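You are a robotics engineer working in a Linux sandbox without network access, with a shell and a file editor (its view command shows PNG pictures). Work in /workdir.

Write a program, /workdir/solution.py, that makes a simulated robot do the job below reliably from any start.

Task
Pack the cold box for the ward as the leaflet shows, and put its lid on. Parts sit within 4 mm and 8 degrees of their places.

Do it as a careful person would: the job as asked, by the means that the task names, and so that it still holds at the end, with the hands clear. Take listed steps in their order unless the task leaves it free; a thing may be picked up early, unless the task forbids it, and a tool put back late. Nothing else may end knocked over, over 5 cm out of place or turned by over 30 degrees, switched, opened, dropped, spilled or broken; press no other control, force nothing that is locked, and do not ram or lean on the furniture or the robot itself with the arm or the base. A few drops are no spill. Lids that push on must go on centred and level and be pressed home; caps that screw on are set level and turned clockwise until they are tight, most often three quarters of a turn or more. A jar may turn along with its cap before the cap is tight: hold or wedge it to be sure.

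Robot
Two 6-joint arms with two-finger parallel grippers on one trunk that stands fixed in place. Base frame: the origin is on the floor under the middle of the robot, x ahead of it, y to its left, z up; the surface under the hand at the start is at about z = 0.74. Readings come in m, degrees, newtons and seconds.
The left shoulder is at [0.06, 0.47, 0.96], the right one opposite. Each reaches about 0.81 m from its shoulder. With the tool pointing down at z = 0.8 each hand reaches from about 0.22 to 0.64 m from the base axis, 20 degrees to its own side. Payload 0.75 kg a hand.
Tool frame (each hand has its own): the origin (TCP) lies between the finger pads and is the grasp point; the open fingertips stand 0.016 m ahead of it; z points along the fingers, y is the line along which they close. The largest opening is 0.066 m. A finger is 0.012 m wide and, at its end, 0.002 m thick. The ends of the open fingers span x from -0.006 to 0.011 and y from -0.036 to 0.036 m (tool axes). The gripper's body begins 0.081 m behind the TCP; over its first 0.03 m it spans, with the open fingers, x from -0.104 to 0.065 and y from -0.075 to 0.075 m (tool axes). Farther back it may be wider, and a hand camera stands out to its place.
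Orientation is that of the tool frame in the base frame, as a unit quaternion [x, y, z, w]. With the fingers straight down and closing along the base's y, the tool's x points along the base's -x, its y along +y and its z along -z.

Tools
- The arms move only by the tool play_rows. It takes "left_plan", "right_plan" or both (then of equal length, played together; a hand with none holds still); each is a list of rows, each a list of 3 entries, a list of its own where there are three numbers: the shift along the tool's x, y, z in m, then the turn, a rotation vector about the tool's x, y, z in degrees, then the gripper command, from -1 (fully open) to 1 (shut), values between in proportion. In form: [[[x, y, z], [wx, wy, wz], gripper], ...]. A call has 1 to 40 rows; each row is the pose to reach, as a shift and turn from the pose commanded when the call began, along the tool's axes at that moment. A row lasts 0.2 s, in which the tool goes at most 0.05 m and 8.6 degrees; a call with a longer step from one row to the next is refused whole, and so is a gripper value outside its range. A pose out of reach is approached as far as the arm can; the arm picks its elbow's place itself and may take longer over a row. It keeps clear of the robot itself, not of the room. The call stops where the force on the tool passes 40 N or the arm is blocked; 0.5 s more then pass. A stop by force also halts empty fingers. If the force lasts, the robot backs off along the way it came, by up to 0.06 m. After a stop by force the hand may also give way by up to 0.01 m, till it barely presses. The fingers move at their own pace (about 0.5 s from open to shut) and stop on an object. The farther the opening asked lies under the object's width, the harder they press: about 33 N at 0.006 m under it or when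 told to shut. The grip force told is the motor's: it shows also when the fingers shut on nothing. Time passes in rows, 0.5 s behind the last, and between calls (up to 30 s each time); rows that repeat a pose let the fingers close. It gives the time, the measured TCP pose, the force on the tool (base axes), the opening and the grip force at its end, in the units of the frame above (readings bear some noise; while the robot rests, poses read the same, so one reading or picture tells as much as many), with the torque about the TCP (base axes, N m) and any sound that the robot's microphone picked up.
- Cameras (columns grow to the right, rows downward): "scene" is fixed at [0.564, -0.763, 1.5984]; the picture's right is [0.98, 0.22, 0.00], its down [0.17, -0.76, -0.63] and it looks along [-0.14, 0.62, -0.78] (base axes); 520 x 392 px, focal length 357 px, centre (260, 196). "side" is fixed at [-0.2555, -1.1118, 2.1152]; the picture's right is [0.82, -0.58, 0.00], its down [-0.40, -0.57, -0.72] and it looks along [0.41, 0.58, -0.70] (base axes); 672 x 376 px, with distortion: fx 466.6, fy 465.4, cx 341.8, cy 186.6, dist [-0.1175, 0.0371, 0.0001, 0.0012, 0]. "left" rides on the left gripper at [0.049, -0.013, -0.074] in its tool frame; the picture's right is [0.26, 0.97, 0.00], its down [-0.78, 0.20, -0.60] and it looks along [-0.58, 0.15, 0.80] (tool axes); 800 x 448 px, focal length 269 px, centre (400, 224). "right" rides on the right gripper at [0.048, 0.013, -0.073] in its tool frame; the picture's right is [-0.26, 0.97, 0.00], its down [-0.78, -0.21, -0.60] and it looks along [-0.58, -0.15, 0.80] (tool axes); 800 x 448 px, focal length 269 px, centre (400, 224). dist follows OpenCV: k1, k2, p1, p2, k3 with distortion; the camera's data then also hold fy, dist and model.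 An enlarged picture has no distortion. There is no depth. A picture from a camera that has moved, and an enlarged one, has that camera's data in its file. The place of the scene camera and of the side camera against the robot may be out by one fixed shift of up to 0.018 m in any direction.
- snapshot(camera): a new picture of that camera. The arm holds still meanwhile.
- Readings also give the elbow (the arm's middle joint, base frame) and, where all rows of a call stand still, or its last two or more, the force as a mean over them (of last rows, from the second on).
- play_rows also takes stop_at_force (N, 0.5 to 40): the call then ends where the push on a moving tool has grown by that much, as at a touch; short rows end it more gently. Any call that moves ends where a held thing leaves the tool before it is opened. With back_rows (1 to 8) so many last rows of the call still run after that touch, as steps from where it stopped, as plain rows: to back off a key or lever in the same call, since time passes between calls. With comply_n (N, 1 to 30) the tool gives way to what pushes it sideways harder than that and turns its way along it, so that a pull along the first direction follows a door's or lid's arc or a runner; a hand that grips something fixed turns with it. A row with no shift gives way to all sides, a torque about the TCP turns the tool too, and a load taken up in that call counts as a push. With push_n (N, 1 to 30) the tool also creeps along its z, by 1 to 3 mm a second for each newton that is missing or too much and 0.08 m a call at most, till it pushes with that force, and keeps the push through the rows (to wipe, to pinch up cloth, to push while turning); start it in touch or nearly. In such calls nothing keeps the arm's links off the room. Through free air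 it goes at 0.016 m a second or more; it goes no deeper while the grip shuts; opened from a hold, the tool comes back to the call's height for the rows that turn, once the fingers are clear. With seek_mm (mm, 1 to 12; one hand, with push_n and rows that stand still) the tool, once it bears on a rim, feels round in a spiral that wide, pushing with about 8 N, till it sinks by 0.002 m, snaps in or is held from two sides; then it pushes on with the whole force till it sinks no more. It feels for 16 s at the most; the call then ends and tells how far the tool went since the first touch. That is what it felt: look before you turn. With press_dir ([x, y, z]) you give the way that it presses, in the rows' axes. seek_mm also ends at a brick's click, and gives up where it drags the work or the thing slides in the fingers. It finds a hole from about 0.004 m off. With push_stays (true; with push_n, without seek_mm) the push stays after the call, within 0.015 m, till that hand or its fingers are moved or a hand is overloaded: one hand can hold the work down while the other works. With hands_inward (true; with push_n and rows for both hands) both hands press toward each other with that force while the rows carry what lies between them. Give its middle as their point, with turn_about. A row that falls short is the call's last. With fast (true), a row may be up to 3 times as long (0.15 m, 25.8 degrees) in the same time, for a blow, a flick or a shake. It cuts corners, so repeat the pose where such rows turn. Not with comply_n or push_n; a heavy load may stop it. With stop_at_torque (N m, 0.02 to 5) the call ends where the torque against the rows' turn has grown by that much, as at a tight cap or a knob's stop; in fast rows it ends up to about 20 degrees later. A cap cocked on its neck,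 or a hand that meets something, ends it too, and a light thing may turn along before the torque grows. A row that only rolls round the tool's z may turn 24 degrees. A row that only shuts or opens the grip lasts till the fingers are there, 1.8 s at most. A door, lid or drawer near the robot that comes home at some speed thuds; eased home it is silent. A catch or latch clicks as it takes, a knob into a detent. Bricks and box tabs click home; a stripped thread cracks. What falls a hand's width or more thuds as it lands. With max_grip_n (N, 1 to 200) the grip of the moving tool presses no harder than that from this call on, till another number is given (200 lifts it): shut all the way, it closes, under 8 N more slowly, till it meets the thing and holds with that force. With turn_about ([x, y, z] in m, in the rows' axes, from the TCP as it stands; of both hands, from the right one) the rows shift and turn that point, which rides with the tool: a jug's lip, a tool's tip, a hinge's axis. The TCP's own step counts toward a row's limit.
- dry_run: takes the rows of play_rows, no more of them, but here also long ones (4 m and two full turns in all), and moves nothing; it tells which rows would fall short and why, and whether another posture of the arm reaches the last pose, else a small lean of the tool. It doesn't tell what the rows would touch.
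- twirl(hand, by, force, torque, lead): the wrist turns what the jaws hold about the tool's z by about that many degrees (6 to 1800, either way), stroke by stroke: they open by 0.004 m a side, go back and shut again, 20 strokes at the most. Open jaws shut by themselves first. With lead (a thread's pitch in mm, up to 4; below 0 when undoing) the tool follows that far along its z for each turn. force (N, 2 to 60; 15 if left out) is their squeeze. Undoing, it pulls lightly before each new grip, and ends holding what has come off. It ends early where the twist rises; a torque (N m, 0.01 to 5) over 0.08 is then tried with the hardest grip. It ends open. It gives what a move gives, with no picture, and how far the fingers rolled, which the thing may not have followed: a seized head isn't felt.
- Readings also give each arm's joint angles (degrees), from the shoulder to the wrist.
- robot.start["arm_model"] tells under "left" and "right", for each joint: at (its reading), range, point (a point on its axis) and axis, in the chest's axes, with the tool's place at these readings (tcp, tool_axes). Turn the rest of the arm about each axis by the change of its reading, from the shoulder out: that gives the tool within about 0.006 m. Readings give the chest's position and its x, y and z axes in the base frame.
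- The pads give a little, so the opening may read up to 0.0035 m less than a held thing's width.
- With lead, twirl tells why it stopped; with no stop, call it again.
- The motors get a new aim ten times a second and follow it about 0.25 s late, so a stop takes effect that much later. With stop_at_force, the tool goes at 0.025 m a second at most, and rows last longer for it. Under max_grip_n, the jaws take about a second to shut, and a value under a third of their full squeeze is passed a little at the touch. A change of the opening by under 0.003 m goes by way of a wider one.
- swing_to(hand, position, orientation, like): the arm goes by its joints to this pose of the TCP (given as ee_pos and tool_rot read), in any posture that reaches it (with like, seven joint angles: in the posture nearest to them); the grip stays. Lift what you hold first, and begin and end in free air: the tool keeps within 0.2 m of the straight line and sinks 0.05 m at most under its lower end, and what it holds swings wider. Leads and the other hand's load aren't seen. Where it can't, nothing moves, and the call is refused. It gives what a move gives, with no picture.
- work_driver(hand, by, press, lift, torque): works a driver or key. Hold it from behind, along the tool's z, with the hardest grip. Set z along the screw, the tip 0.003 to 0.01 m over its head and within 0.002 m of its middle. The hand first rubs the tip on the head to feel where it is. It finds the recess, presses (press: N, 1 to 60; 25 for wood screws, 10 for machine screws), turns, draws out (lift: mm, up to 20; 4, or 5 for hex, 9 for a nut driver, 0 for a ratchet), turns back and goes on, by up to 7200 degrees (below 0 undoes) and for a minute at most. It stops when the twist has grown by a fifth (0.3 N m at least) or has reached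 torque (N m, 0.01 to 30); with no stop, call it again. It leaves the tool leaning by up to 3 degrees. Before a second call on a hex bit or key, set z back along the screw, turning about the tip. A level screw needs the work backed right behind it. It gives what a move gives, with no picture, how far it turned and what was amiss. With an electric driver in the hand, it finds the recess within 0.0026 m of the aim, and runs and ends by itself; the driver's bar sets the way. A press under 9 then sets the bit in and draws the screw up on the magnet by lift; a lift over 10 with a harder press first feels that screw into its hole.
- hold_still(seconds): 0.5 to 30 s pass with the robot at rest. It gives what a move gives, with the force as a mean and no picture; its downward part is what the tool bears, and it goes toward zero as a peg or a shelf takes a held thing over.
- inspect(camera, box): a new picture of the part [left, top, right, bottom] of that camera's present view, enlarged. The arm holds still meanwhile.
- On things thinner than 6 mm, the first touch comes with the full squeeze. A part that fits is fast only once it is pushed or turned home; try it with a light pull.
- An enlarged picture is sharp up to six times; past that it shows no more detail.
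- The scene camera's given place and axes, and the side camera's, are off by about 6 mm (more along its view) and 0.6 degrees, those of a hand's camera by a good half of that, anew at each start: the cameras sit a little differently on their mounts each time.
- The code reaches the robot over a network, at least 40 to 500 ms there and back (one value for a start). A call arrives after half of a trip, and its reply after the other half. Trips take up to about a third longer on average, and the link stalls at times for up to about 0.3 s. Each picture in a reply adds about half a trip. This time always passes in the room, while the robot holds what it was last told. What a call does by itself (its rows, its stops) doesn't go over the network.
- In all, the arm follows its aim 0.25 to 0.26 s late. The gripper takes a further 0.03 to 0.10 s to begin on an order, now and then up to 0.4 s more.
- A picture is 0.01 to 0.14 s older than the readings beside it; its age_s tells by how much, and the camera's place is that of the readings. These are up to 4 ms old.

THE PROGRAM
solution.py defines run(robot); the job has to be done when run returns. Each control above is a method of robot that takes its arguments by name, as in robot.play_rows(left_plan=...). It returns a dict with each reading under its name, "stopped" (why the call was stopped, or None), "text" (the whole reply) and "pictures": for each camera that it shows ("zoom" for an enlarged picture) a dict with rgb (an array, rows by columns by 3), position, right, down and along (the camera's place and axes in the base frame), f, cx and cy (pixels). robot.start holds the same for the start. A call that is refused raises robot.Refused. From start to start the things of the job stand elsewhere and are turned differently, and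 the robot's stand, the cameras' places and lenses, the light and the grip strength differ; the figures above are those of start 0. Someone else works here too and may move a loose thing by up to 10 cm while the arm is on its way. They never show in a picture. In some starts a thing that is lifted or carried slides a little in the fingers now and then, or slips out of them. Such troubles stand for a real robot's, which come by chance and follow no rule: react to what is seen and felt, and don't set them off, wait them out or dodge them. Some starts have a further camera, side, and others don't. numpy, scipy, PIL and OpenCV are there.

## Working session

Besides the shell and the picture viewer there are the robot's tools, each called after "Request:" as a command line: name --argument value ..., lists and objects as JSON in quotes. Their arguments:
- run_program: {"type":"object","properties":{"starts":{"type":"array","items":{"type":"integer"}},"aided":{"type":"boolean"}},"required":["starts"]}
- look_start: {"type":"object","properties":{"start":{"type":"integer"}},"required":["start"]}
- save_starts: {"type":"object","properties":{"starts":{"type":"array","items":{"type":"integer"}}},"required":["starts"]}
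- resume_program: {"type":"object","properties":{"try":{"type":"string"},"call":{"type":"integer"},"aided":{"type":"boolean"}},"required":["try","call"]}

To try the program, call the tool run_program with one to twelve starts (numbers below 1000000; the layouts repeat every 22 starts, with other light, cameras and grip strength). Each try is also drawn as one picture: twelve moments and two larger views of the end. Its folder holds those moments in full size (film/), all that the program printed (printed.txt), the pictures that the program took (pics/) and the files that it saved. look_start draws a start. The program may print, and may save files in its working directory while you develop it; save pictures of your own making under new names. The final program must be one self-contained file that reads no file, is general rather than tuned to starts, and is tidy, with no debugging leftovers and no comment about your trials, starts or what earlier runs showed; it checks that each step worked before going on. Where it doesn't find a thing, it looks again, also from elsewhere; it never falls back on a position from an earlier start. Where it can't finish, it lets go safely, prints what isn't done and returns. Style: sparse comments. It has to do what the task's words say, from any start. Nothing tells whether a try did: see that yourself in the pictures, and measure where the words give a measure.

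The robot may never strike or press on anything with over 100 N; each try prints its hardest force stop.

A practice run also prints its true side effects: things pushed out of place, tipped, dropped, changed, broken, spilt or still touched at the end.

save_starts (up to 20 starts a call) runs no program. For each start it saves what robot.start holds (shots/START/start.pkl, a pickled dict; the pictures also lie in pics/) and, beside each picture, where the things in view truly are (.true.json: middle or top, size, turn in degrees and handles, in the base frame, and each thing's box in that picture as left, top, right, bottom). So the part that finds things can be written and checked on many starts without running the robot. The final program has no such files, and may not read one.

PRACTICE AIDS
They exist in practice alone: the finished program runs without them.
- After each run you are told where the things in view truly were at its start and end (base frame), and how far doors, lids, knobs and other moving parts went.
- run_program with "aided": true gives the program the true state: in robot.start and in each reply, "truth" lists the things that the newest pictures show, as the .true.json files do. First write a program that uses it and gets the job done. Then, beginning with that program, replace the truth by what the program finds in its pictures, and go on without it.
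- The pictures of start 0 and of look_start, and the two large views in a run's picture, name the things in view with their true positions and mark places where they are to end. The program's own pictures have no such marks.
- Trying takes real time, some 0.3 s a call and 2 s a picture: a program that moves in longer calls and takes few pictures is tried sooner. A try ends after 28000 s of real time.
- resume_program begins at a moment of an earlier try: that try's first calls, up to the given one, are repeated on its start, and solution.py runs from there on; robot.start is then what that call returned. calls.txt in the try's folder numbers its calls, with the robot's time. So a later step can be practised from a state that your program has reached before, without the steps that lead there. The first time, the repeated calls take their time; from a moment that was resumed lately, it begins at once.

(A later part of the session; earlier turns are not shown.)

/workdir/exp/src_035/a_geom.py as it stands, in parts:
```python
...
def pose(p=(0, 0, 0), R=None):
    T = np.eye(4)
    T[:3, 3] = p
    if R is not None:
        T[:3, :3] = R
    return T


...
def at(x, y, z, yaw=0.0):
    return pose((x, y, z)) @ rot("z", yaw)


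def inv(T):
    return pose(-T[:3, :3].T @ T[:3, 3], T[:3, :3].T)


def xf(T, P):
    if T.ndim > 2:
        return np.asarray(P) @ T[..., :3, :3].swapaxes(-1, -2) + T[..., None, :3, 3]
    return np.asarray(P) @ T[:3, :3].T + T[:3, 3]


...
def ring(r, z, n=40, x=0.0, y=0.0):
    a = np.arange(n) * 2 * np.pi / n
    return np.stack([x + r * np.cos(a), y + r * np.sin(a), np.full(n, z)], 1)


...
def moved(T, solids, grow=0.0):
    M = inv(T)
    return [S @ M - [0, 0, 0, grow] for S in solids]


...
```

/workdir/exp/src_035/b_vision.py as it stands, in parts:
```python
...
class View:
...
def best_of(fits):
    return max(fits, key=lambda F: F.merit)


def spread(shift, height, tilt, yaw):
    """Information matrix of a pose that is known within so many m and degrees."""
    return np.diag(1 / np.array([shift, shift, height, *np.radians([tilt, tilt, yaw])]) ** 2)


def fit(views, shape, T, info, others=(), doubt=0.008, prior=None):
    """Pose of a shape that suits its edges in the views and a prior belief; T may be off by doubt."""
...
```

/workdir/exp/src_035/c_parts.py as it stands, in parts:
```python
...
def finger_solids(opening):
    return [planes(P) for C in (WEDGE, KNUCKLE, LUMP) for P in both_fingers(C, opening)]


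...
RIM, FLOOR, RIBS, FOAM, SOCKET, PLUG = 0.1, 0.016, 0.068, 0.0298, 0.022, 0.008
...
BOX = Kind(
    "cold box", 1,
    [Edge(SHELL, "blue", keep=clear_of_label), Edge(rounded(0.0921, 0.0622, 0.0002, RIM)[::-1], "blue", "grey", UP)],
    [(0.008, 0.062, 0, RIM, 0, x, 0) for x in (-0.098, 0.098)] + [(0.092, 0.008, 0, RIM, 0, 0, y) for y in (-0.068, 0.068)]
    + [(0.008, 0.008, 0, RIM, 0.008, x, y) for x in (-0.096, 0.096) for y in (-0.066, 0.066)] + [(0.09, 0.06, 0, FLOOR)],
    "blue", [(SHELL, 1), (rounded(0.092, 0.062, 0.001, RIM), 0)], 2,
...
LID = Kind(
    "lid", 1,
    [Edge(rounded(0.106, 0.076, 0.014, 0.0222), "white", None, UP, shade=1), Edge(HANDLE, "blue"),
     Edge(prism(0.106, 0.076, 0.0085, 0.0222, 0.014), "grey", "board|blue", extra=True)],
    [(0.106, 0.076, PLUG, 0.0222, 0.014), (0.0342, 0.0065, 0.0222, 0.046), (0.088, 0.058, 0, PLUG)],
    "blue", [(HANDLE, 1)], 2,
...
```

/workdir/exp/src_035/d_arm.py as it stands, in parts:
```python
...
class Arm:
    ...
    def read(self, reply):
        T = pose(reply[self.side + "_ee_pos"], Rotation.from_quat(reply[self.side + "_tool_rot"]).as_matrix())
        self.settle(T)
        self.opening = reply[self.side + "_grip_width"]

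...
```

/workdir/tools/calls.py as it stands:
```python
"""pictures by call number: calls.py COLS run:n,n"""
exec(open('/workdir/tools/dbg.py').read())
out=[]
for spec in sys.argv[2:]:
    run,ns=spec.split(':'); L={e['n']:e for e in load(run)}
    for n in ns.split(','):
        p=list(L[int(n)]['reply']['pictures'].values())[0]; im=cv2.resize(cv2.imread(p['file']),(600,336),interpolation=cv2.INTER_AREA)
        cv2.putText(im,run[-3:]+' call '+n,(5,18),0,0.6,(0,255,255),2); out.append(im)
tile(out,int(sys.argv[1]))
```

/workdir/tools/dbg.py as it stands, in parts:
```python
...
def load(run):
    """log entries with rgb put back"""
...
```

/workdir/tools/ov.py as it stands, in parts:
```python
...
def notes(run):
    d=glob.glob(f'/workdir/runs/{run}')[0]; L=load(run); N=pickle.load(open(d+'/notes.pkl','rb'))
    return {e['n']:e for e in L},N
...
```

Request:
run_program --starts '[366,367,368,369,370,371,372,373,374,375,376,377]'

```text
start 366: the program ran to its end; ended at 423 s after 253 calls; force stops 0; side effects: none; picture: runs/036_start366/film.png
truly, at the start (base frame, m): cold box middle [0.527, 0.092, 0.79], turned -91.0 degrees; vial insert middle [0.583, 0.483, 0.78], turned -82.0 degrees; insulin vial middle [0.381, 0.199, 0.769], turned 51.0 degrees; insulin vial middle [0.339, 0.362, 0.769], turned -51.0 degrees; insulin vial middle [0.372, 0.298, 0.769], turned 138.0 degrees; temperature logger middle [0.638, 0.183, 0.77], turned 77.0 degrees; cool pack middle [0.444, -0.359, 0.78], turned 177.0 degrees; cool pack middle [0.596, -0.247, 0.783], turned -67.0 degrees; cold box lid middle [0.53, -0.119, 0.769], turned 0.0 degrees; cool pack board middle [0.525, -0.175, 0.743], turned -90.0 degrees; cold dose board middle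 [0.539, 0.353, 0.749], turned -99.0 degrees
truly, at the end (base frame, m): cold box middle [0.305, 0.012, 0.79], turned -75.0 degrees; vial insert middle [0.305, 0.012, 0.792], turned -75.0 degrees; insulin vial middle [0.327, 0.049, 0.793], turned 163.0 degrees; insulin vial middle [0.268, 0.034, 0.793], turned 177.0 degrees; cool pack middle [0.323, -0.064, 0.793], turned -75.0 degrees; cool pack middle [0.282, 0.087, 0.793], turned 105.0 degrees; cold box lid middle [0.304, 0.012, 0.855], turned 105.0 degrees; cold dose board middle [0.539, 0.353, 0.749], turned -99.0 degrees
The cold box is packed and closed.
calls 253 t 423 cpu 55

start 367: the program ran to its end; ended at 422 s after 254 calls; force stops 0; side effects: none; picture: runs/036_start367/film.png
truly, at the start (base frame, m): cold box middle [0.555, 0.016, 0.79], turned -2.0 degrees; vial insert middle [0.592, 0.397, 0.781], turned -92.0 degrees; insulin vial middle [0.42, 0.33, 0.775], turned -155.0 degrees; insulin vial middle [0.397, 0.022, 0.769], turned -131.0 degrees; insulin vial middle [0.486, 0.412, 0.769], turned 65.0 degrees; temperature logger middle [0.306, 0.342, 0.77], turned 162.0 degrees; cool pack middle [0.505, -0.275, 0.783], turned -90.0 degrees; cool pack middle [0.55, -0.43, 0.777], turned -57.0 degrees; cold box lid middle [0.53, -0.169, 0.769], turned 0.0 degrees; cold dose board middle [0.525, 0.285, 0.749], turned -90.0 degrees; cool pack board middle [0.525, -0.225, 0.743], turned -90.0 degrees
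truly, at the end (base frame, m): cold box middle [0.332, 0.005, 0.79], turned 14.0 degrees; vial insert middle [0.332, 0.006, 0.792], turned 14.0 degrees; insulin vial middle [0.354, 0.042, 0.793], turned 143.0 degrees; insulin vial middle [0.295, 0.028, 0.793], turned 143.0 degrees; insulin vial middle [0.31, -0.031, 0.793], turned -10.0 degrees; temperature logger middle [0.369, -0.015, 0.794], turned 14.0 degrees; cool pack middle [0.257, -0.014, 0.793], turned -166.0 degrees; cool pack middle [0.409, 0.022, 0.793], turned 14.0 degrees; cold box lid middle [0.332, 0.006, 0.855], turned 14.0 degrees; cold dose board middle [0.525, 0.285, 0.749], turned -90.0 degrees; cool pack board middle [0.525, -0.225, 0.743], turned -90.0 degrees
The cold box is packed and closed.
calls 254 t 422 cpu 80

start 368: the program ran to its end; ended at 598 s after 315 calls; force stops 0; side effects: none; picture: runs/036_start368/film.png
truly, at the start (base frame, m): cold box middle [0.545, 0.021, 0.79], turned 1.0 degrees; vial insert middle [0.639, 0.347, 0.781], turned -108.0 degrees; insulin vial middle [0.376, 0.224, 0.769], turned 30.0 degrees; insulin vial middle [0.727, 0.152, 0.755], turned 93.0 degrees; insulin vial middle [0.45, -0.096, 0.769], turned -131.0 degrees; temperature logger middle [0.408, 0.338, 0.77], turned 15.0 degrees; cool pack middle [0.555, -0.325, 0.783], turned -90.0 degrees; cool pack middle [0.416, -0.4, 0.75], turned -174.0 degrees; cold box lid middle [0.58, -0.219, 0.769], turned 0.0 degrees; cool pack board middle [0.575, -0.275, 0.743], turned -90.0 degrees
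truly, at the end (base frame, m): cold box middle [0.335, 0.007, 0.79], turned 16.0 degrees; vial insert middle [0.335, 0.007, 0.792], turned 17.0 degrees; insulin vial middle [0.296, 0.027, 0.793], turned 4.0 degrees; insulin vial middle [0.355, 0.043, 0.793], turned -177.0 degrees; insulin vial middle [0.315, -0.03, 0.793], turned -124.0 degrees; temperature logger middle [0.371, -0.013, 0.794], turned 16.0 degrees; cool pack middle [0.26, -0.014, 0.793], turned -164.0 degrees; cool pack middle [0.411, 0.03, 0.793], turned 16.0 degrees; cold box lid middle [0.335, 0.008, 0.855], turned 16.0 degrees; cool pack board middle [0.575, -0.275, 0.743], turned -90.0 degrees
The cold box is packed and closed.
calls 315 t 597 cpu 55

start 369: the program ran to its end; ended at 397 s after 245 calls; force stops 0; side effects: none; picture: runs/036_start369/film.png
truly, at the start (base frame, m): cold box middle [0.525, 0.024, 0.79], turned -168.0 degrees; vial insert middle [0.505, 0.423, 0.781], turned -127.0 degrees; insulin vial middle [0.315, 0.217, 0.769], turned 19.0 degrees; insulin vial middle [0.546, 0.321, 0.775], turned -54.0 degrees; insulin vial middle [0.592, 0.222, 0.775], turned -59.0 degrees; temperature logger middle [0.409, 0.209, 0.746], turned 108.0 degrees; cool pack middle [0.505, -0.275, 0.783], turned -90.0 degrees; cool pack middle [0.552, -0.407, 0.78], turned 28.0 degrees; cold box lid middle [0.53, -0.169, 0.769], turned 0.0 degrees; cool pack board middle [0.525, -0.225, 0.743], turned -90.0 degrees; cold dose board middle [0.535, 0.305, 0.749], turned -78.0 degrees
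truly, at the end (base frame, m): cold box middle [0.343, 0.015, 0.79], turned -165.0 degrees; vial insert middle [0.344, 0.016, 0.792], turned -165.0 degrees; insulin vial middle [0.381, -0.004, 0.793], turned -67.0 degrees; insulin vial middle [0.365, 0.053, 0.793], turned -114.0 degrees; insulin vial middle [0.323, -0.02, 0.793], turned -99.0 degrees; temperature logger middle [0.307, 0.038, 0.794], turned 15.0 degrees; cool pack middle [0.42, 0.036, 0.793], turned -165.0 degrees; cool pack middle [0.267, -0.006, 0.793], turned 15.0 degrees; cold box lid middle [0.344, 0.015, 0.855], turned 15.0 degrees; cold dose board middle [0.535, 0.305, 0.749], turned -78.0 degrees; cool pack board middle [0.525, -0.225, 0.743], turned -90.0 degrees
The cold box is packed and closed.
calls 245 t 397 cpu 35

start 370: the program ran to its end; ended at 432 s after 269 calls; force stops 0; side effects: none; picture: runs/036_start370/film.png
truly, at the start (base frame, m): cold box middle [0.525, 0.05, 0.79], turned -90.0 degrees; vial insert middle [0.605, 0.385, 0.782], turned -4.0 degrees; insulin vial middle [0.387, 0.385, 0.769], turned 121.0 degrees; insulin vial middle [0.587, 0.196, 0.775], turned -28.0 degrees; insulin vial middle [0.364, 0.287, 0.769], turned 9.0 degrees; temperature logger middle [0.386, -0.068, 0.77], turned -103.0 degrees; cool pack middle [0.59, -0.506, 0.777], turned 54.0 degrees; cool pack middle [0.474, -0.293, 0.783], turned 86.0 degrees; cold box lid middle [0.53, -0.169, 0.769], turned 0.0 degrees; cool pack board middle [0.525, -0.225, 0.743], turned -90.0 degrees
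truly, at the end (base frame, m): cold box middle [0.313, 0.011, 0.79], turned -87.0 degrees; vial insert middle [0.312, 0.012, 0.792], turned -87.0 degrees; insulin vial middle [0.281, 0.04, 0.793], turned 135.0 degrees; insulin vial middle [0.344, -0.016, 0.793], turned -20.0 degrees; insulin vial middle [0.34, 0.045, 0.793], turned 42.0 degrees; temperature logger middle [0.283, -0.019, 0.794], turned 93.0 degrees; cool pack middle [0.319, -0.068, 0.793], turned 93.0 degrees; cool pack middle [0.309, 0.091, 0.793], turned 94.0 degrees; cold box lid middle [0.312, 0.012, 0.855], turned 93.0 degrees; cold dose board middle [0.525, 0.285, 0.749], turned -90.0 degrees; cool pack board middle [0.525, -0.225, 0.743], turned -90.0 degrees
The cold box is packed and closed.
calls 269 t 432 cpu 45

start 371: the program ran to its end; ended at 617 s after 307 calls; force stops 0; side effects: none; picture: runs/036_start371/film.png
truly, at the start (base frame, m): cold box middle [0.575, 0.0, 0.79], turned -90.0 degrees; vial insert middle [0.646, 0.314, 0.782], turned -96.0 degrees; insulin vial middle [0.368, 0.233, 0.769], turned -57.0 degrees; insulin vial middle [0.434, 0.074, 0.769], turned -54.0 degrees; insulin vial middle [0.656, 0.154, 0.775], turned -74.0 degrees; temperature logger middle [0.422, 0.264, 0.77], turned 165.0 degrees; cool pack middle [0.388, -0.099, 0.777], turned 175.0 degrees; cool pack middle [0.589, -0.477, 0.777], turned -33.0 degrees; cold box lid middle [0.58, -0.219, 0.769], turned 0.0 degrees; cool pack board middle [0.575, -0.275, 0.743], turned -90.0 degrees
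truly, at the end (base frame, m): cold box middle [0.311, -0.002, 0.79], turned -92.0 degrees; vial insert middle [0.312, -0.002, 0.792], turned -93.0 degrees; insulin vial middle [0.343, 0.025, 0.793], turned 142.0 degrees; insulin vial middle [0.285, 0.029, 0.793], turned -93.0 degrees; insulin vial middle [0.341, -0.034, 0.793], turned -92.0 degrees; temperature logger middle [0.28, -0.03, 0.794], turned -92.0 degrees; cool pack middle [0.309, -0.079, 0.793], turned -92.0 degrees; cool pack middle [0.315, 0.078, 0.793], turned 88.0 degrees; cold box lid middle [0.31, -0.001, 0.855], turned 88.0 degrees; cool pack board middle [0.575, -0.275, 0.743], turned -90.0 degrees; cold dose board middle [0.576, 0.238, 0.749], turned -84.0 degrees
The cold box is packed and closed.
calls 307 t 617 cpu 112

start 372: the program ran to its end; ended at 474 s after 280 calls; force stops 0; side effects: none; picture: runs/036_start372/film.png
truly, at the start (base frame, m): cold box middle [0.383, 0.155, 0.79], turned -165.0 degrees; vial insert middle [0.583, 0.504, 0.781], turned -26.0 degrees; insulin vial middle [0.654, 0.164, 0.769], turned -153.0 degrees; insulin vial middle [0.571, 0.26, 0.769], turned -137.0 degrees; insulin vial middle [0.379, 0.501, 0.769], turned 155.0 degrees; temperature logger middle [0.611, 0.048, 0.77], turned -15.0 degrees; cool pack middle [0.555, -0.224, 0.783], turned 103.0 degrees; cool pack middle [0.571, -0.344, 0.777], turned -86.0 degrees; cold box lid middle [0.53, -0.069, 0.769], turned 0.0 degrees; cool pack board middle [0.525, -0.125, 0.743], turned -90.0 degrees; cold dose board middle [0.525, 0.385, 0.749], turned -90.0 degrees
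truly, at the end (base frame, m): cold box middle [0.306, 0.011, 0.79], turned -106.0 degrees; vial insert middle [0.306, 0.01, 0.792], turned -106.0 degrees; insulin vial middle [0.327, -0.027, 0.793], turned 160.0 degrees; insulin vial middle [0.285, 0.046, 0.793], turned -132.0 degrees; insulin vial middle [0.343, 0.031, 0.793], turned 124.0 degrees; temperature logger middle [0.269, -0.011, 0.794], turned -107.0 degrees; cool pack middle [0.326, 0.088, 0.793], turned 74.0 degrees; cool pack middle [0.286, -0.065, 0.793], turned -106.0 degrees; cold box lid middle [0.306, 0.011, 0.855], turned 74.0 degrees; cold dose board middle [0.525, 0.385, 0.749], turned -90.0 degrees
The cold box is packed and closed.
calls 280 t 474 cpu 38

start 373: the program ran to its end; ended at 444 s after 279 calls; force stops 0; side effects: none; picture: runs/036_start373/film.png
truly, at the start (base frame, m): cold box middle [0.435, 0.118, 0.79], turned 173.0 degrees; vial insert middle [0.558, 0.482, 0.779], turned 10.0 degrees; insulin vial middle [0.365, 0.448, 0.769], turned -173.0 degrees; insulin vial middle [0.586, 0.038, 0.769], turned 61.0 degrees; insulin vial middle [0.603, 0.132, 0.769], turned -153.0 degrees; temperature logger middle [0.615, 0.188, 0.77], turned -75.0 degrees; cool pack middle [0.571, -0.437, 0.777], turned -131.0 degrees; cool pack middle [0.6, -0.258, 0.783], turned -173.0 degrees; cold box lid middle [0.546, -0.082, 0.769], turned -175.0 degrees; cool pack board middle [0.517, -0.165, 0.743], turned -91.0 degrees; cold dose board middle [0.54, 0.335, 0.749], turned -92.0 degrees
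truly, at the end (base frame, m): cold box middle [0.328, 0.054, 0.79], turned -159.0 degrees; vial insert middle [0.329, 0.055, 0.792], turned -159.0 degrees; insulin vial middle [0.346, 0.094, 0.793], turned 125.0 degrees; insulin vial middle [0.312, 0.016, 0.793], turned -62.0 degrees; insulin vial middle [0.368, 0.037, 0.793], turned 171.0 degrees; temperature logger middle [0.291, 0.072, 0.794], turned -159.0 degrees; cool pack middle [0.255, 0.028, 0.793], turned -159.0 degrees; cool pack middle [0.403, 0.083, 0.793], turned -159.0 degrees; cold box lid middle [0.328, 0.054, 0.855], turned -159.0 degrees; cold dose board middle [0.54, 0.335, 0.749], turned -92.0 degrees
The cold box is packed and closed.
calls 279 t 444 cpu 45

start 374: the program ran to its end; ended at 726 s after 372 calls; force stops 0; side effects: none; picture: runs/036_start374/film.png
truly, at the start (base frame, m): cold box middle [0.468, -0.058, 0.79], turned -177.0 degrees; vial insert middle [0.568, 0.215, 0.782], turned -90.0 degrees; insulin vial middle [0.43, 0.161, 0.775], turned 93.0 degrees; insulin vial middle [0.555, 0.117, 0.775], turned 173.0 degrees; insulin vial middle [0.624, 0.361, 0.769], turned -68.0 degrees; temperature logger middle [0.545, 0.071, 0.77], turned 64.0 degrees; cool pack middle [0.505, -0.375, 0.783], turned -90.0 degrees; cool pack middle [0.505, -0.532, 0.777], turned 80.0 degrees; cold box lid middle [0.53, -0.269, 0.769], turned 0.0 degrees; cold dose board middle [0.525, 0.185, 0.749], turned -90.0 degrees; cool pack board middle [0.525, -0.325, 0.743], turned -90.0 degrees
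truly, at the end (base frame, m): cold box middle [0.344, -0.04, 0.79], turned -165.0 degrees; vial insert middle [0.345, -0.041, 0.792], turned -165.0 degrees; insulin vial middle [0.365, -0.005, 0.793], turned 61.0 degrees; insulin vial middle [0.382, -0.062, 0.793], turned 13.0 degrees; insulin vial middle [0.324, -0.078, 0.793], turned -129.0 degrees; temperature logger middle [0.309, -0.021, 0.794], turned 15.0 degrees; cool pack middle [0.269, -0.057, 0.793], turned -165.0 degrees; cool pack middle [0.42, -0.02, 0.793], turned -165.0 degrees; cold box lid middle [0.357, -0.035, 0.86], turned 16.0 degrees; cool pack board middle [0.525, -0.325, 0.743], turned -90.0 degrees
The cold box is packed and closed.
calls 372 t 725 cpu 49

start 375: the program ran to its end; ended at 514 s after 263 calls; force stops 0; side effects: none; picture: runs/036_start375/film.png
truly, at the start (base frame, m): cold box middle [0.485, -0.087, 0.79], turned -173.0 degrees; vial insert middle [0.568, 0.215, 0.782], turned -90.0 degrees; insulin vial middle [0.614, 0.416, 0.769], turned 5.0 degrees; insulin vial middle [0.549, 0.069, 0.769], turned -83.0 degrees; insulin vial middle [0.364, 0.256, 0.769], turned 137.0 degrees; temperature logger middle [0.468, 0.061, 0.77], turned -69.0 degrees; cool pack middle [0.536, -0.551, 0.777], turned -49.0 degrees; cool pack middle [0.343, -0.282, 0.777], turned 165.0 degrees; cold box lid middle [0.53, -0.269, 0.769], turned 0.0 degrees; cold dose board middle [0.525, 0.185, 0.749], turned -90.0 degrees
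truly, at the end (base frame, m): cold box middle [0.343, -0.039, 0.79], turned -147.0 degrees; vial insert middle [0.342, -0.039, 0.792], turned -147.0 degrees; insulin vial middle [0.351, 0.002, 0.793], turned -46.0 degrees; insulin vial middle [0.384, -0.049, 0.793], turned -89.0 degrees; insulin vial middle [0.333, -0.081, 0.793], turned -169.0 degrees; temperature logger middle [0.3, -0.031, 0.794], turned -148.0 degrees; cool pack middle [0.411, 0.003, 0.793], turned 33.0 degrees; cool pack middle [0.277, -0.079, 0.793], turned -147.0 degrees; cold box lid middle [0.343, -0.038, 0.855], turned 33.0 degrees; cool pack board middle [0.525, -0.325, 0.743], turned -90.0 degrees
The cold box is packed and closed.
calls 263 t 514 cpu 38

start 376: the program ran to its end; ended at 525 s after 284 calls; force stops 0; side effects: none; picture: runs/036_start376/film.png
truly, at the start (base frame, m): cold box middle [0.529, 0.055, 0.79], turned -89.0 degrees; vial insert middle [0.592, 0.326, 0.782], turned -9.0 degrees; insulin vial middle [0.335, 0.384, 0.769], turned 129.0 degrees; insulin vial middle [0.609, 0.202, 0.775], turned -49.0 degrees; insulin vial middle [0.376, -0.02, 0.769], turned -83.0 degrees; temperature logger middle [0.405, 0.04, 0.77], turned 38.0 degrees; cool pack middle [0.489, -0.429, 0.777], turned 126.0 degrees; cool pack middle [0.588, -0.351, 0.783], turned -7.0 degrees; cold box lid middle [0.53, -0.169, 0.769], turned 0.0 degrees; cold dose board middle [0.525, 0.285, 0.749], turned -90.0 degrees; cool pack board middle [0.525, -0.225, 0.743], turned -90.0 degrees
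truly, at the end (base frame, m): cold box middle [0.314, 0.012, 0.79], turned -99.0 degrees; vial insert middle [0.314, 0.013, 0.792], turned -100.0 degrees; insulin vial middle [0.348, 0.039, 0.793], turned -18.0 degrees; insulin vial middle [0.339, -0.021, 0.793], turned -46.0 degrees; insulin vial middle [0.29, 0.049, 0.793], turned -133.0 degrees; temperature logger middle [0.279, -0.011, 0.794], turned 80.0 degrees; cool pack middle [0.303, -0.064, 0.793], turned -99.0 degrees; cool pack middle [0.327, 0.091, 0.793], turned 81.0 degrees; cold box lid middle [0.314, 0.013, 0.855], turned 81.0 degrees; cold dose board middle [0.525, 0.285, 0.749], turned -90.0 degrees; cool pack board middle [0.525, -0.225, 0.743], turned -90.0 degrees
The cold box is packed and closed.
calls 284 t 525 cpu 77

start 377: the program ran to its end; ended at 586 s after 310 calls; force stops 0; side effects: none; picture: runs/036_start377/film.png
truly, at the start (base frame, m): cold box middle [0.575, 0.1, 0.79], turned -90.0 degrees; vial insert middle [0.647, 0.494, 0.776], turned 174.0 degrees; insulin vial middle [0.415, 0.403, 0.755], turned 83.0 degrees; insulin vial middle [0.421, 0.303, 0.769], turned 133.0 degrees; insulin vial middle [0.541, 0.252, 0.775], turned -155.0 degrees; temperature logger middle [0.447, 0.108, 0.77], turned 132.0 degrees; cool pack middle [0.405, -0.079, 0.777], turned 144.0 degrees; cool pack middle [0.521, -0.28, 0.783], turned -113.0 degrees; cold box lid middle [0.58, -0.119, 0.769], turned 0.0 degrees; cold dose board middle [0.575, 0.335, 0.749], turned -90.0 degrees
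truly, at the end (base frame, m): cold box middle [0.311, 0.012, 0.79], turned -116.0 degrees; vial insert middle [0.313, 0.012, 0.792], turned -116.0 degrees; insulin vial middle [0.354, 0.026, 0.793], turned 91.0 degrees; insulin vial middle [0.327, -0.028, 0.793], turned 17.0 degrees; insulin vial middle [0.299, 0.052, 0.793], turned -170.0 degrees; temperature logger middle [0.272, -0.001, 0.794], turned -116.0 degrees; cool pack middle [0.344, 0.084, 0.793], turned 64.0 degrees; cool pack middle [0.275, -0.059, 0.793], turned -116.0 degrees; cold box lid middle [0.312, 0.011, 0.855], turned 64.0 degrees; cold dose board middle [0.575, 0.335, 0.749], turned -90.0 degrees
The cold box is packed and closed.
calls 310 t 586 cpu 65
```

```bash
cd /workdir; grep -E "MOVE|BOXPLAN|SLIP|STOPPED" runs/036_start374/debug.txt; awk '/MOVE lid/{f=1} f' runs/036_start374/debug.txt | cut -c1-150 | grep -v "part "
```

```text
 21 BOXPLAN right > [ 0.33 -0.04] yaw -162, in way [] fixed []
 21 MOVE cold box right at [ 0.468 -0.063  0.79 ] a7 p0 c0.1 > [ 0.33 -0.04] tilt 0 yaw -162 t=51
 32 BOXPLAN None fixed []
 32 MOVE cool pack right at [ 0.502 -0.382  0.782] a0 p-7 c1.5  t=92
 58 MOVE cool pack right at [ 0.503 -0.539  0.778] a12 p15 c1.6  t=139
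 96 MOVE vial insert left at [0.569 0.211 0.784] a6 p7 c0.4  t=206
130 MOVE vial left at [0.431 0.156 0.774] a21 p0 c1.0  t=269
156 MOVE vial left at [0.627 0.359 0.772] a23 p15 c1.9  t=316
184 MOVE vial left at [0.557 0.112 0.775] a20 p15 c2.4  t=366
270 MOVE vial left at [0.373 0.121 0.754] a13 p15 c2.7  t=521
272 MOVE vial left at [0.342 0.118 0.753] a23 p52 c14.1 > [0.37 0.16] tilt 0 yaw -149 t=526
286 MOVE vial left at [0.373 0.159 0.769] a11 p15 c2.6  t=563
313 MOVE logger left at [0.547 0.068 0.768] a3 p15 c1.8  t=612
342 MOVE lid right at [ 0.527 -0.276  0.769] a0 p0 c0.1  t=663
342 MOVE lid right at [ 0.527 -0.276  0.769] a0 p0 c0.1  t=663
348   grasp err [0.9 -0.5 1.7 mm 0.4 0.6 -0.4 deg]
351    load 136 0.92 [-0.9 -0.3 -0.3 mm 0.3 -0.0 -0.2 deg] open 13.6
354    watch 101 0.96 134 0.94 [1.3 1.5 123.6 mm 0.9 -0.5 -179.9 deg] corr [ 1.5  1.5 -3. ]
356    watch 100 0.92 89 0.95 [-0.5 1.0 106.7 mm -0.1 -0.3 179.6 deg] corr [ 0.5 -0.1  0.2]
356    align [-0.5 1.0 14.7 mm 0.2 -0.1 -0.4 deg] 1.9 
358    watch 143 0.92 89 0.97 [-1.1 -3.4 97.0 mm -0.7 1.7 179.7 deg] corr [ 0.2 -0.8  1. ]
358    enter [-1.1 -3.4 5.0 mm -1.1 -0.5 -0.3 deg] 4.0 
362    watch 102 0.95 89 0.93 [-1.3 -0.0 110.3 mm 0.1 -0.3 -179.9 deg] corr [-0.6  0.2  2. ]
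362    align [-1.3 -0.0 18.3 mm -0.2 -0.1 0.1 deg] 1.5 
364    watch 143 0.93 87 0.94 [-3.7 2.5 93.8 mm -2.9 -0.3 -179.4 deg] corr [-0.4  0.4 -2.3]
364    enter [-3.7 2.5 1.8 mm -0.2 1.8 0.6 deg] 5.6 
365    home [-2.7 2.4 2.8 mm 0.2 0.6 0.1 deg] 3.9 
370    box 91 0.84 [-2.4 -1.8 0.4 mm 0.5 0.1 -0.0 deg]
370  SEATED lid True [ -0.8   1.6 117.4] err 2.2 mm 0.9 deg 
```

```bash
cd /workdir && python3 - <<'E'
exec(open('/workdir/tools/dbg.py').read())
L=load('036_start374')
for e in L:
    if e['n']>=362:
        r=e['reply']; print(e['n'],e['call'],{k:v for k,v in e['args'].items() if 'plan' not in k},[k for k in e['args'] if 'plan' in k],r.get('right_ee_pos'),r.get('right_grip_width'),r.get('right_contact_force'),r.get('stopped'))
        t=r.get('text','')
        for l in t.split('\n'):
            if any(w in l for w in('sound','heard','click','thud','push')): print('    ',l[:200])
E
python3 tools/calls.py 2 036_start374:354,358,364,370; ls runs/036_start374/film
```

```text
362 snapshot {'camera': 'left'} [] None None None None
363 play_rows {} ['right_plan'] [0.3449, -0.037, 0.8775] 0.0137 [-4.2, -9.4, 9.5] None
364 snapshot {'camera': 'left'} [] None None None None
365 play_rows {} ['right_plan'] [0.3447, -0.0365, 0.8785] 0.0136 [-3.6, -8.5, 1.4] None
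366 play_rows {'push_n': 18, 'press_dir': [-0.032357951076763605, -0.06256817968010342, 0.9975160078382865]} ['right_plan'] [0.3502, -0.0354, 0.8766] 0.0137 [-0.4, -4.7, 14.9] None
367 play_rows {} ['right_plan'] [0.3514, -0.0349, 0.8764] 0.0136 [-4.6, -11.2, 18.7] None
368 play_rows {} ['right_plan'] [0.3573, -0.0397, 0.8768] 0.0449 [-2.3, -10.9, 18.5] None
369 play_rows {} ['right_plan'] [0.3479, -0.0375, 0.9026] 0.0464 [0.2, 0.4, -3.1] None
370 snapshot {'camera': 'left'} [] None None None None
371 play_rows {} ['left_plan'] [0.3482, -0.0369, 0.904] 0.0464 [1.7, 3.4, -3.0] None
372 play_rows {} ['right_plan'] [0.34, -0.4972, 1.0197] 0.0464 [4.3, 0.9, 1.0] None
00_0s.png
01_29s.png
02_71s.png
03_112s.png
04_145s.png
05_184s.png
06_232s.png
07_290s.png
08_359s.png
09_497s.png
10_618s.png
11_726s.png
```

View /workdir/view/a.png

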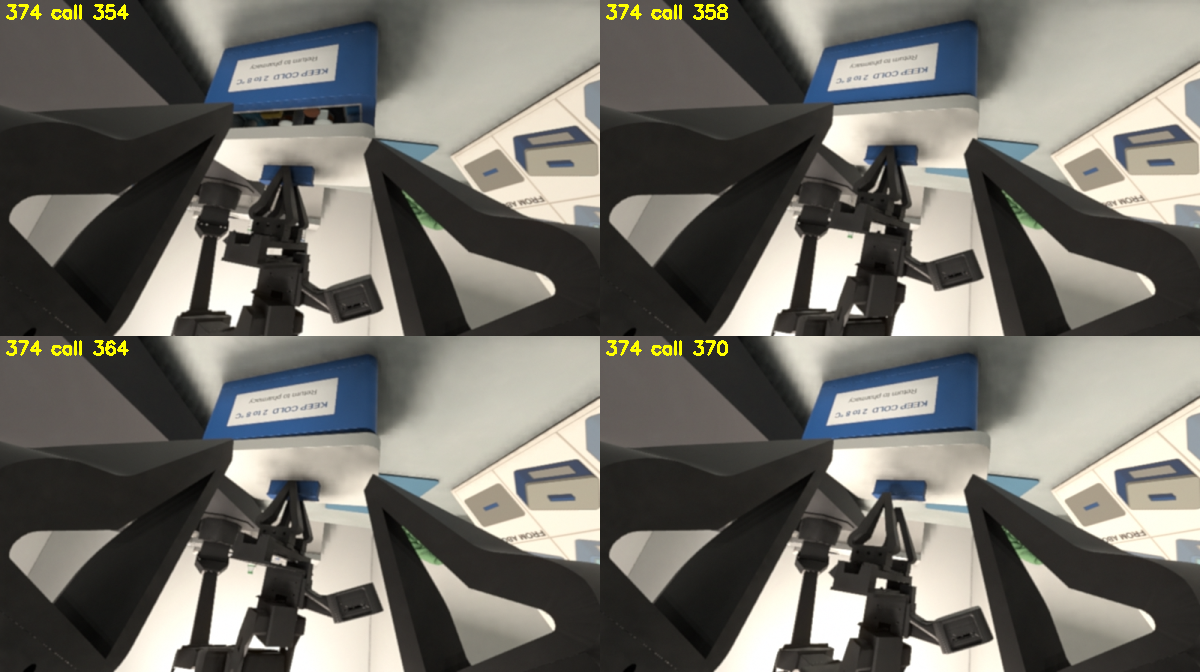

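View /workdir/runs/036_start374/film.png

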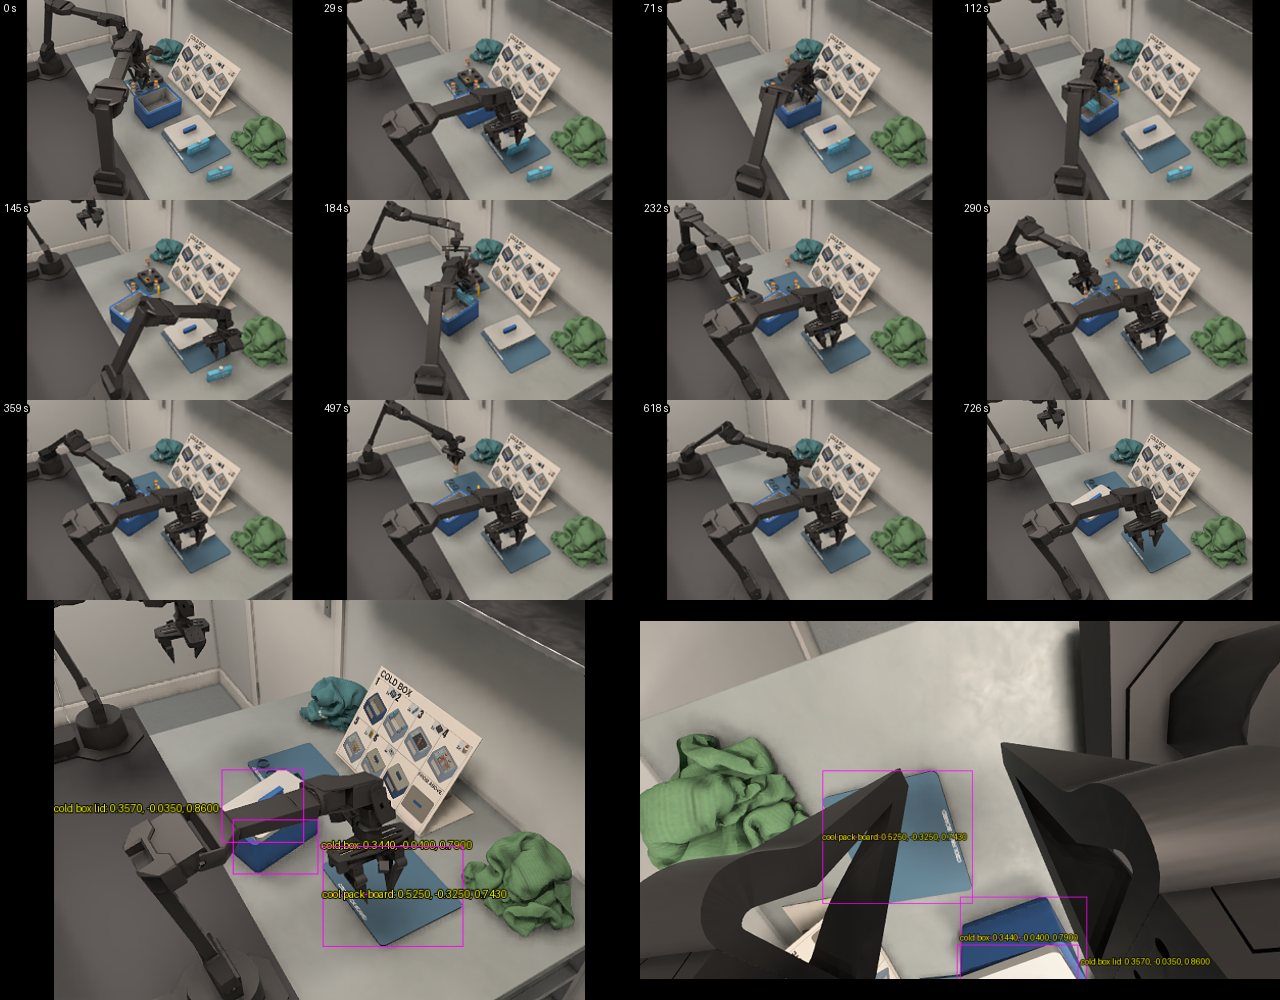

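```bash
cd /workdir && cat > /tmp/t4.py <<'E'
import os; os.environ['OMP_NUM_THREADS']=os.environ['OPENBLAS_NUM_THREADS']='1'
exec(open('/workdir/tools/dbg.py').read())
def lastview(run):
    L=load(run); N=pickle.load(open(f'/workdir/runs/{run}/notes.pkl','rb'))
    lid=[n for n in N if n['kind']=='lid' and n['what']=='part'][-1]
    box=[n for n in N if n['kind']=='cold box' and n['n']==lid['n']][-1]
    e=[e for e in L if e['n']==lid['n']][0]; p=dict(list(e['reply']['pictures'].values())[0]); p['rgb']=cv2.imread(p['file'])[...,::-1]
    v=View(p,box['cam']); v.blockers=moved(box['tool'],finger_solids(box['opening']),.002)
    cam=e['args']['camera']; o='left' if cam=='right' else 'right'
    return v,box,lid
if __name__=='__main__':
  for run in sys.argv[1:]:
    run=os.path.basename(run)
    try: v,box,lid=lastview(run)
    except Exception as ex: continue
    B=box['T']; out=[]
    seat=B@at(0,0,RIM-PLUG)
    for d in [(0,0,0)]+list(ring(.012,.004,6)):
        F=fit([v],LID,seat@pose(d),spread(.008,.004,3,4),moved(B,BOX.solids),.007)
        out.append(F)
    def s(F):
        D=inv(seat)@F.T; z=xf(D,LID.foot)[:,2]
        return '%3d %.2f xy %5.1f %5.1f z %4.1f top %4.1f'%(F.count,F.share,*D[:2,3]*1e3,z.mean()*1e3,z.max()*1e3)
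    az=xf(inv(B),v.eye)
    print(run[-3:],'az %4d'%np.degrees(np.arctan2(az[1],az[0])),'box %3d %.2f'%(box['count'],box['share']),'|',s(out[0]),'| best',s(best_of(out)))
E
python3 /tmp/t4.py runs/032_* runs/035_* runs/036_*
```

```text
312 az  -59 box  79 0.92 | 236 0.91 xy  -0.3   1.0 z -1.0 top -0.3 | best 248 0.91 xy  -0.2   1.0 z -0.9 top -0.2
314 az  -88 box  60 0.94 | 263 0.91 xy   0.1   0.8 z  0.0 top  0.3 | best 264 0.91 xy   0.1   0.8 z  0.0 top  0.3
316 az   47 box  77 0.95 | 245 0.83 xy   0.8   1.0 z -0.1 top  0.2 | best 245 0.83 xy   0.8   1.0 z -0.1 top  0.2
317 az  -97 box  90 0.95 | 239 0.94 xy   0.8  -0.7 z -0.0 top  0.2 | best 239 0.94 xy   0.8  -0.7 z -0.0 top  0.2
318 az   81 box  90 0.98 | 208 0.83 xy   0.3  -0.4 z  0.3 top  0.7 | best 208 0.83 xy   0.3  -0.4 z  0.3 top  0.7
319 az   84 box  91 0.98 | 195 0.83 xy   0.9  -0.7 z -0.2 top -0.1 | best 198 0.84 xy   1.0  -0.6 z -0.2 top  0.0
320 az -128 box  76 0.97 | 288 0.93 xy  -0.5  -0.2 z -0.1 top  0.0 | best 291 0.93 xy  -0.5  -0.3 z -0.1 top  0.1
321 az -173 box  36 0.86 | 204 0.86 xy  -1.5  -1.0 z  0.9 top  1.2 | best 204 0.86 xy  -1.5  -1.0 z  0.9 top  1.2
322 az -172 box  38 0.88 | 203 0.85 xy  -0.9  -1.4 z  0.5 top  0.8 | best 203 0.85 xy  -0.9  -1.4 z  0.5 top  0.8
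323 az   82 box  90 0.95 | 200 0.80 xy   0.4   1.1 z  0.5 top  0.7 | best 202 0.81 xy   0.4   1.3 z  0.6 top  0.9
324 az   81 box  91 0.98 | 206 0.84 xy   0.4  -0.0 z  0.6 top  0.9 | best 207 0.84 xy   0.4   0.1 z  0.7 top  1.0
325 az  -98 box  90 0.97 | 215 0.87 xy  -0.7   0.5 z  0.1 top  0.2 | best 216 0.87 xy  -0.7   0.2 z  0.3 top  0.5
354 az  -34 box  18 0.78 | 274 0.94 xy  -0.1   0.6 z  2.0 top  2.0 | best 274 0.94 xy  -0.1   0.6 z  2.0 top  2.0
355 az -160 box  32 0.64 | 199 0.88 xy   0.8  -0.5 z  0.3 top  0.6 | best 199 0.88 xy   0.8  -0.5 z  0.3 top  0.6
356 az  -91 box  54 0.95 | 286 0.86 xy   0.9   1.3 z -0.6 top -0.4 | best 288 0.87 xy   0.9   1.3 z -0.6 top -0.4
357 az  173 box  31 0.86 | 181 0.83 xy  -0.6  -0.8 z  0.5 top  1.4 | best 184 0.84 xy  -0.6  -0.8 z  0.6 top  1.5
358 az -117 box  78 0.93 | 277 0.89 xy   0.8   0.5 z -0.3 top  0.0 | best 277 0.89 xy   0.8   0.5 z -0.3 top  0.0
359 az  -90 box  76 0.95 | 231 0.92 xy   0.1  -0.0 z  0.6 top  0.6 | best 232 0.92 xy   0.1  -0.2 z  0.7 top  0.7
360 az   21 box  73 0.95 | 205 0.78 xy   0.9  -0.6 z  0.2 top  0.3 | best 209 0.80 xy   0.5  -1.1 z -0.4 top -0.1
361 az  -97 box  90 0.96 | 211 0.89 xy   0.2  -0.3 z -0.4 top -0.3 | best 212 0.90 xy   0.2  -0.5 z -0.3 top -0.2
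362 az   81 box  90 0.96 | 199 0.83 xy   0.4  -0.8 z -0.2 top  0.1 | best 199 0.83 xy   0.4  -0.8 z -0.2 top  0.1
363 az   84 box  89 0.97 | 225 0.88 xy   0.7  -0.2 z  0.3 top  0.6 | best 225 0.88 xy   0.7  -0.2 z  0.3 top  0.6
364 az -154 box  41 0.77 | 244 0.90 xy  -1.6   0.3 z  0.5 top  0.9 | best 245 0.90 xy  -1.7   0.3 z  0.7 top  1.1
365 az -159 box  33 0.72 | 195 0.84 xy  -0.8  -0.7 z -0.3 top -0.2 | best 195 0.84 xy  -0.8  -0.7 z -0.3 top -0.2
366 az  127 box  87 0.97 | 186 0.93 xy  -0.3  -0.8 z  0.1 top  0.4 | best 186 0.93 xy  -0.3  -0.8 z  0.1 top  0.4
367 az   66 box  95 0.86 | 172 0.89 xy   0.8  -0.7 z -1.4 top  0.2 | best 176 0.90 xy   0.9  -0.2 z -1.1 top  0.3
368 az   65 box  93 0.97 | 184 0.91 xy  -0.5  -0.7 z -1.5 top -1.3 | best 185 0.91 xy  -0.3  -0.1 z -1.2 top -1.1
369 az -113 box  98 0.83 | 197 0.91 xy  -0.1   0.9 z -1.4 top -1.3 | best 197 0.91 xy  -0.1   0.9 z -1.4 top -1.3
370 az -150 box  57 0.90 | 222 0.86 xy  -0.3  -0.7 z -0.7 top -0.2 | best 222 0.86 xy  -0.3  -0.7 z -0.7 top -0.2
371 az -139 box  44 1.00 | 220 0.84 xy  -0.6  -0.8 z  1.1 top  1.6 | best 220 0.84 xy  -0.6  -0.8 z  1.1 top  1.6
372 az  156 box  97 0.89 | 205 0.95 xy  -0.0   1.1 z  0.6 top  0.9 | best 205 0.95 xy  -0.0   1.1 z  0.6 top  0.9
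373 az  -88 box 103 0.95 | 211 0.89 xy   0.3   1.9 z -0.8 top -0.4 | best 212 0.90 xy   0.5   1.3 z -0.5 top -0.2
374 az -113 box  91 0.84 | 160 0.79 xy  -8.4   2.8 z  1.5 top  6.4 | best 177 0.85 xy -12.8   1.3 z  2.6 top  6.2
375 az -115 box  93 0.87 | 194 0.93 xy  -0.2   0.8 z -1.5 top -1.2 | best 195 0.93 xy  -0.4   0.4 z -1.2 top -1.1
376 az -152 box  53 0.79 | 271 0.97 xy  -0.9  -1.1 z -0.2 top  0.2 | best 271 0.97 xy  -0.9  -1.1 z -0.2 top  0.2
377 az -162 box  71 0.76 | 194 0.92 xy  -0.3  -0.0 z  1.5 top  2.0 | best 196 0.92 xy  -0.4  -0.0 z  1.6 top  2.1
```

```bash
cd /workdir && for r in runs/031_* runs/032_* runs/035_* runs/036_*; do [ -f $r/debug.txt ] && echo "$(basename $r | cut -c10-) $(awk '/MOVE lid/{f=1;s=""} f&&/watch/&&s==""{s=$3" "$5} f&&/enter/{s=s" | "$3" "$4" "$5" t"$7","$8" m"$NF} f&&/align/{s=s" a"} END{print s}' $r/debug.txt)"; done
```

```text
305 135 82 a | [-0.9 0.6 -0.2 t0.1,0.1 m1.2
309 196 116 a | [0.4 -0.4 1.8 t-0.2,-0.3 m1.0
310 134 38 a | [-0.4 0.0 1.6 t0.0,-0.2 m0.4
311 142 34 a a | [-0.8 -0.3 0.6 t-0.1,-0.2 m1.4
312 
313 154 76 a | [-1.8 0.8 1.3 t-0.0,-0.0 m2.1
314 
315 121 147 a | [0.2 0.5 0.5 t-0.1,-0.1 m0.6
327 143 82 a | [-0.9 0.3 0.4 t-0.1,0.1 m1.1
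331 118 132 a | [-0.8 -0.9 0.4 t0.0,-0.1 m1.2
349 149 79 a | [-0.9 -0.4 0.7 t0.0,0.1 m1.0
353 113 128 a | [-0.8 -0.8 -0.0 t-0.1,-0.0 m1.2
312 164 122 a | [-0.8 0.3 -0.7 t0.1,0.2 m1.0
314 137 113 a | [-0.7 -0.1 -0.0 t-0.1,-0.0 m0.7
316 156 80 a | [0.7 0.9 0.9 t0.1,0.1 m1.3
317 134 142 a | [-0.8 -0.7 -0.2 t-0.2,-0.0 m1.2
318 130 135 a | [0.7 0.8 0.4 t0.2,0.1 m1.3
319 123 132 a | [0.3 -0.3 0.0 t0.2,0.1 m1.0
320 165 78 a a | [0.2 -0.3 -0.2 t0.1,-0.0 m0.6
321 134 77 a | [-0.4 -0.4 1.4 t0.1,0.0 m0.9
322 143 86 a | [-1.1 -0.3 1.1 t-0.1,0.1 m1.1
323 123 141 a | [0.1 0.9 0.3 t0.4,0.1 m1.5
324 108 140 a | [0.8 1.3 0.9 t0.2,-0.1 m1.7
325 125 129 a | [-0.6 -1.1 0.3 t-0.3,-0.0 m1.3
354 160 45 a | [-0.1 -0.0 0.8 t-0.1,0.4 m0.4
355 150 73 a | [-1.5 -0.8 1.6 t-0.3,0.0 m2.3
356 202 115 a | [-0.1 0.3 -0.5 t-0.0,0.1 m0.9
357 94 77 a a | [-0.9 0.2 0.7 t-0.5,-0.4 m1.1
358 197 66 a | [-1.0 0.2 -0.1 t0.0,0.0 m1.2
359 123 147 a a | [0.6 -1.2 0.8 t-0.1,0.0 m1.4
360 125 53 a | [0.2 -0.9 0.1 t-0.0,-0.1 m1.2
361 117 110 a a | [-0.9 -0.5 -0.4 t0.1,-0.1 m1.1
362 113 127 a | [-0.2 -0.6 -0.3 t0.2,0.2 m1.4
363 134 130 a | [0.3 0.0 0.4 t0.2,-0.1 m0.3
364 166 37 a | [-1.4 0.8 0.6 t-0.6,0.4 m1.8
365 135 72 a | [-1.0 0.7 0.3 t0.3,0.1 m1.5
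366 90 98 a | [-0.5 0.1 0.2 t-0.3,-0.1 m0.8
367 95 131 a | [-0.2 -0.5 -0.8 t0.1,0.2 m1.2
368 107 133 a | [-0.3 -0.7 -1.3 t0.1,0.3 m0.9
369 105 128 a | [-0.3 0.7 -1.4 t-0.4,-0.2 m1.0
370 150 110 a a | [-0.4 -0.1 -0.1 t0.0,-0.0 m0.6
371 161 43 a | [-1.6 -1.0 2.2 t-0.8,0.1 m2.0
372 111 133 a | [-0.9 0.9 0.6 t-0.0,-0.1 m1.9
373 92 159 a | [-0.7 -0.3 -0.5 t-0.2,0.1 m1.1
374 101 134 a | [-1.1 -3.4 5.0 t-1.1,-0.5 m4.0 a | [-3.7 2.5 1.8 t-0.2,1.8 m5.6
375 95 120 a | [0.0 1.9 -1.6 t0.0,-0.2 m2.7
376 169 102 a | [-1.0 -0.9 0.6 t-0.2,0.0 m1.8
377 100 98 a a | [-2.1 -1.5 1.5 t-0.2,-0.0 m3.1
```

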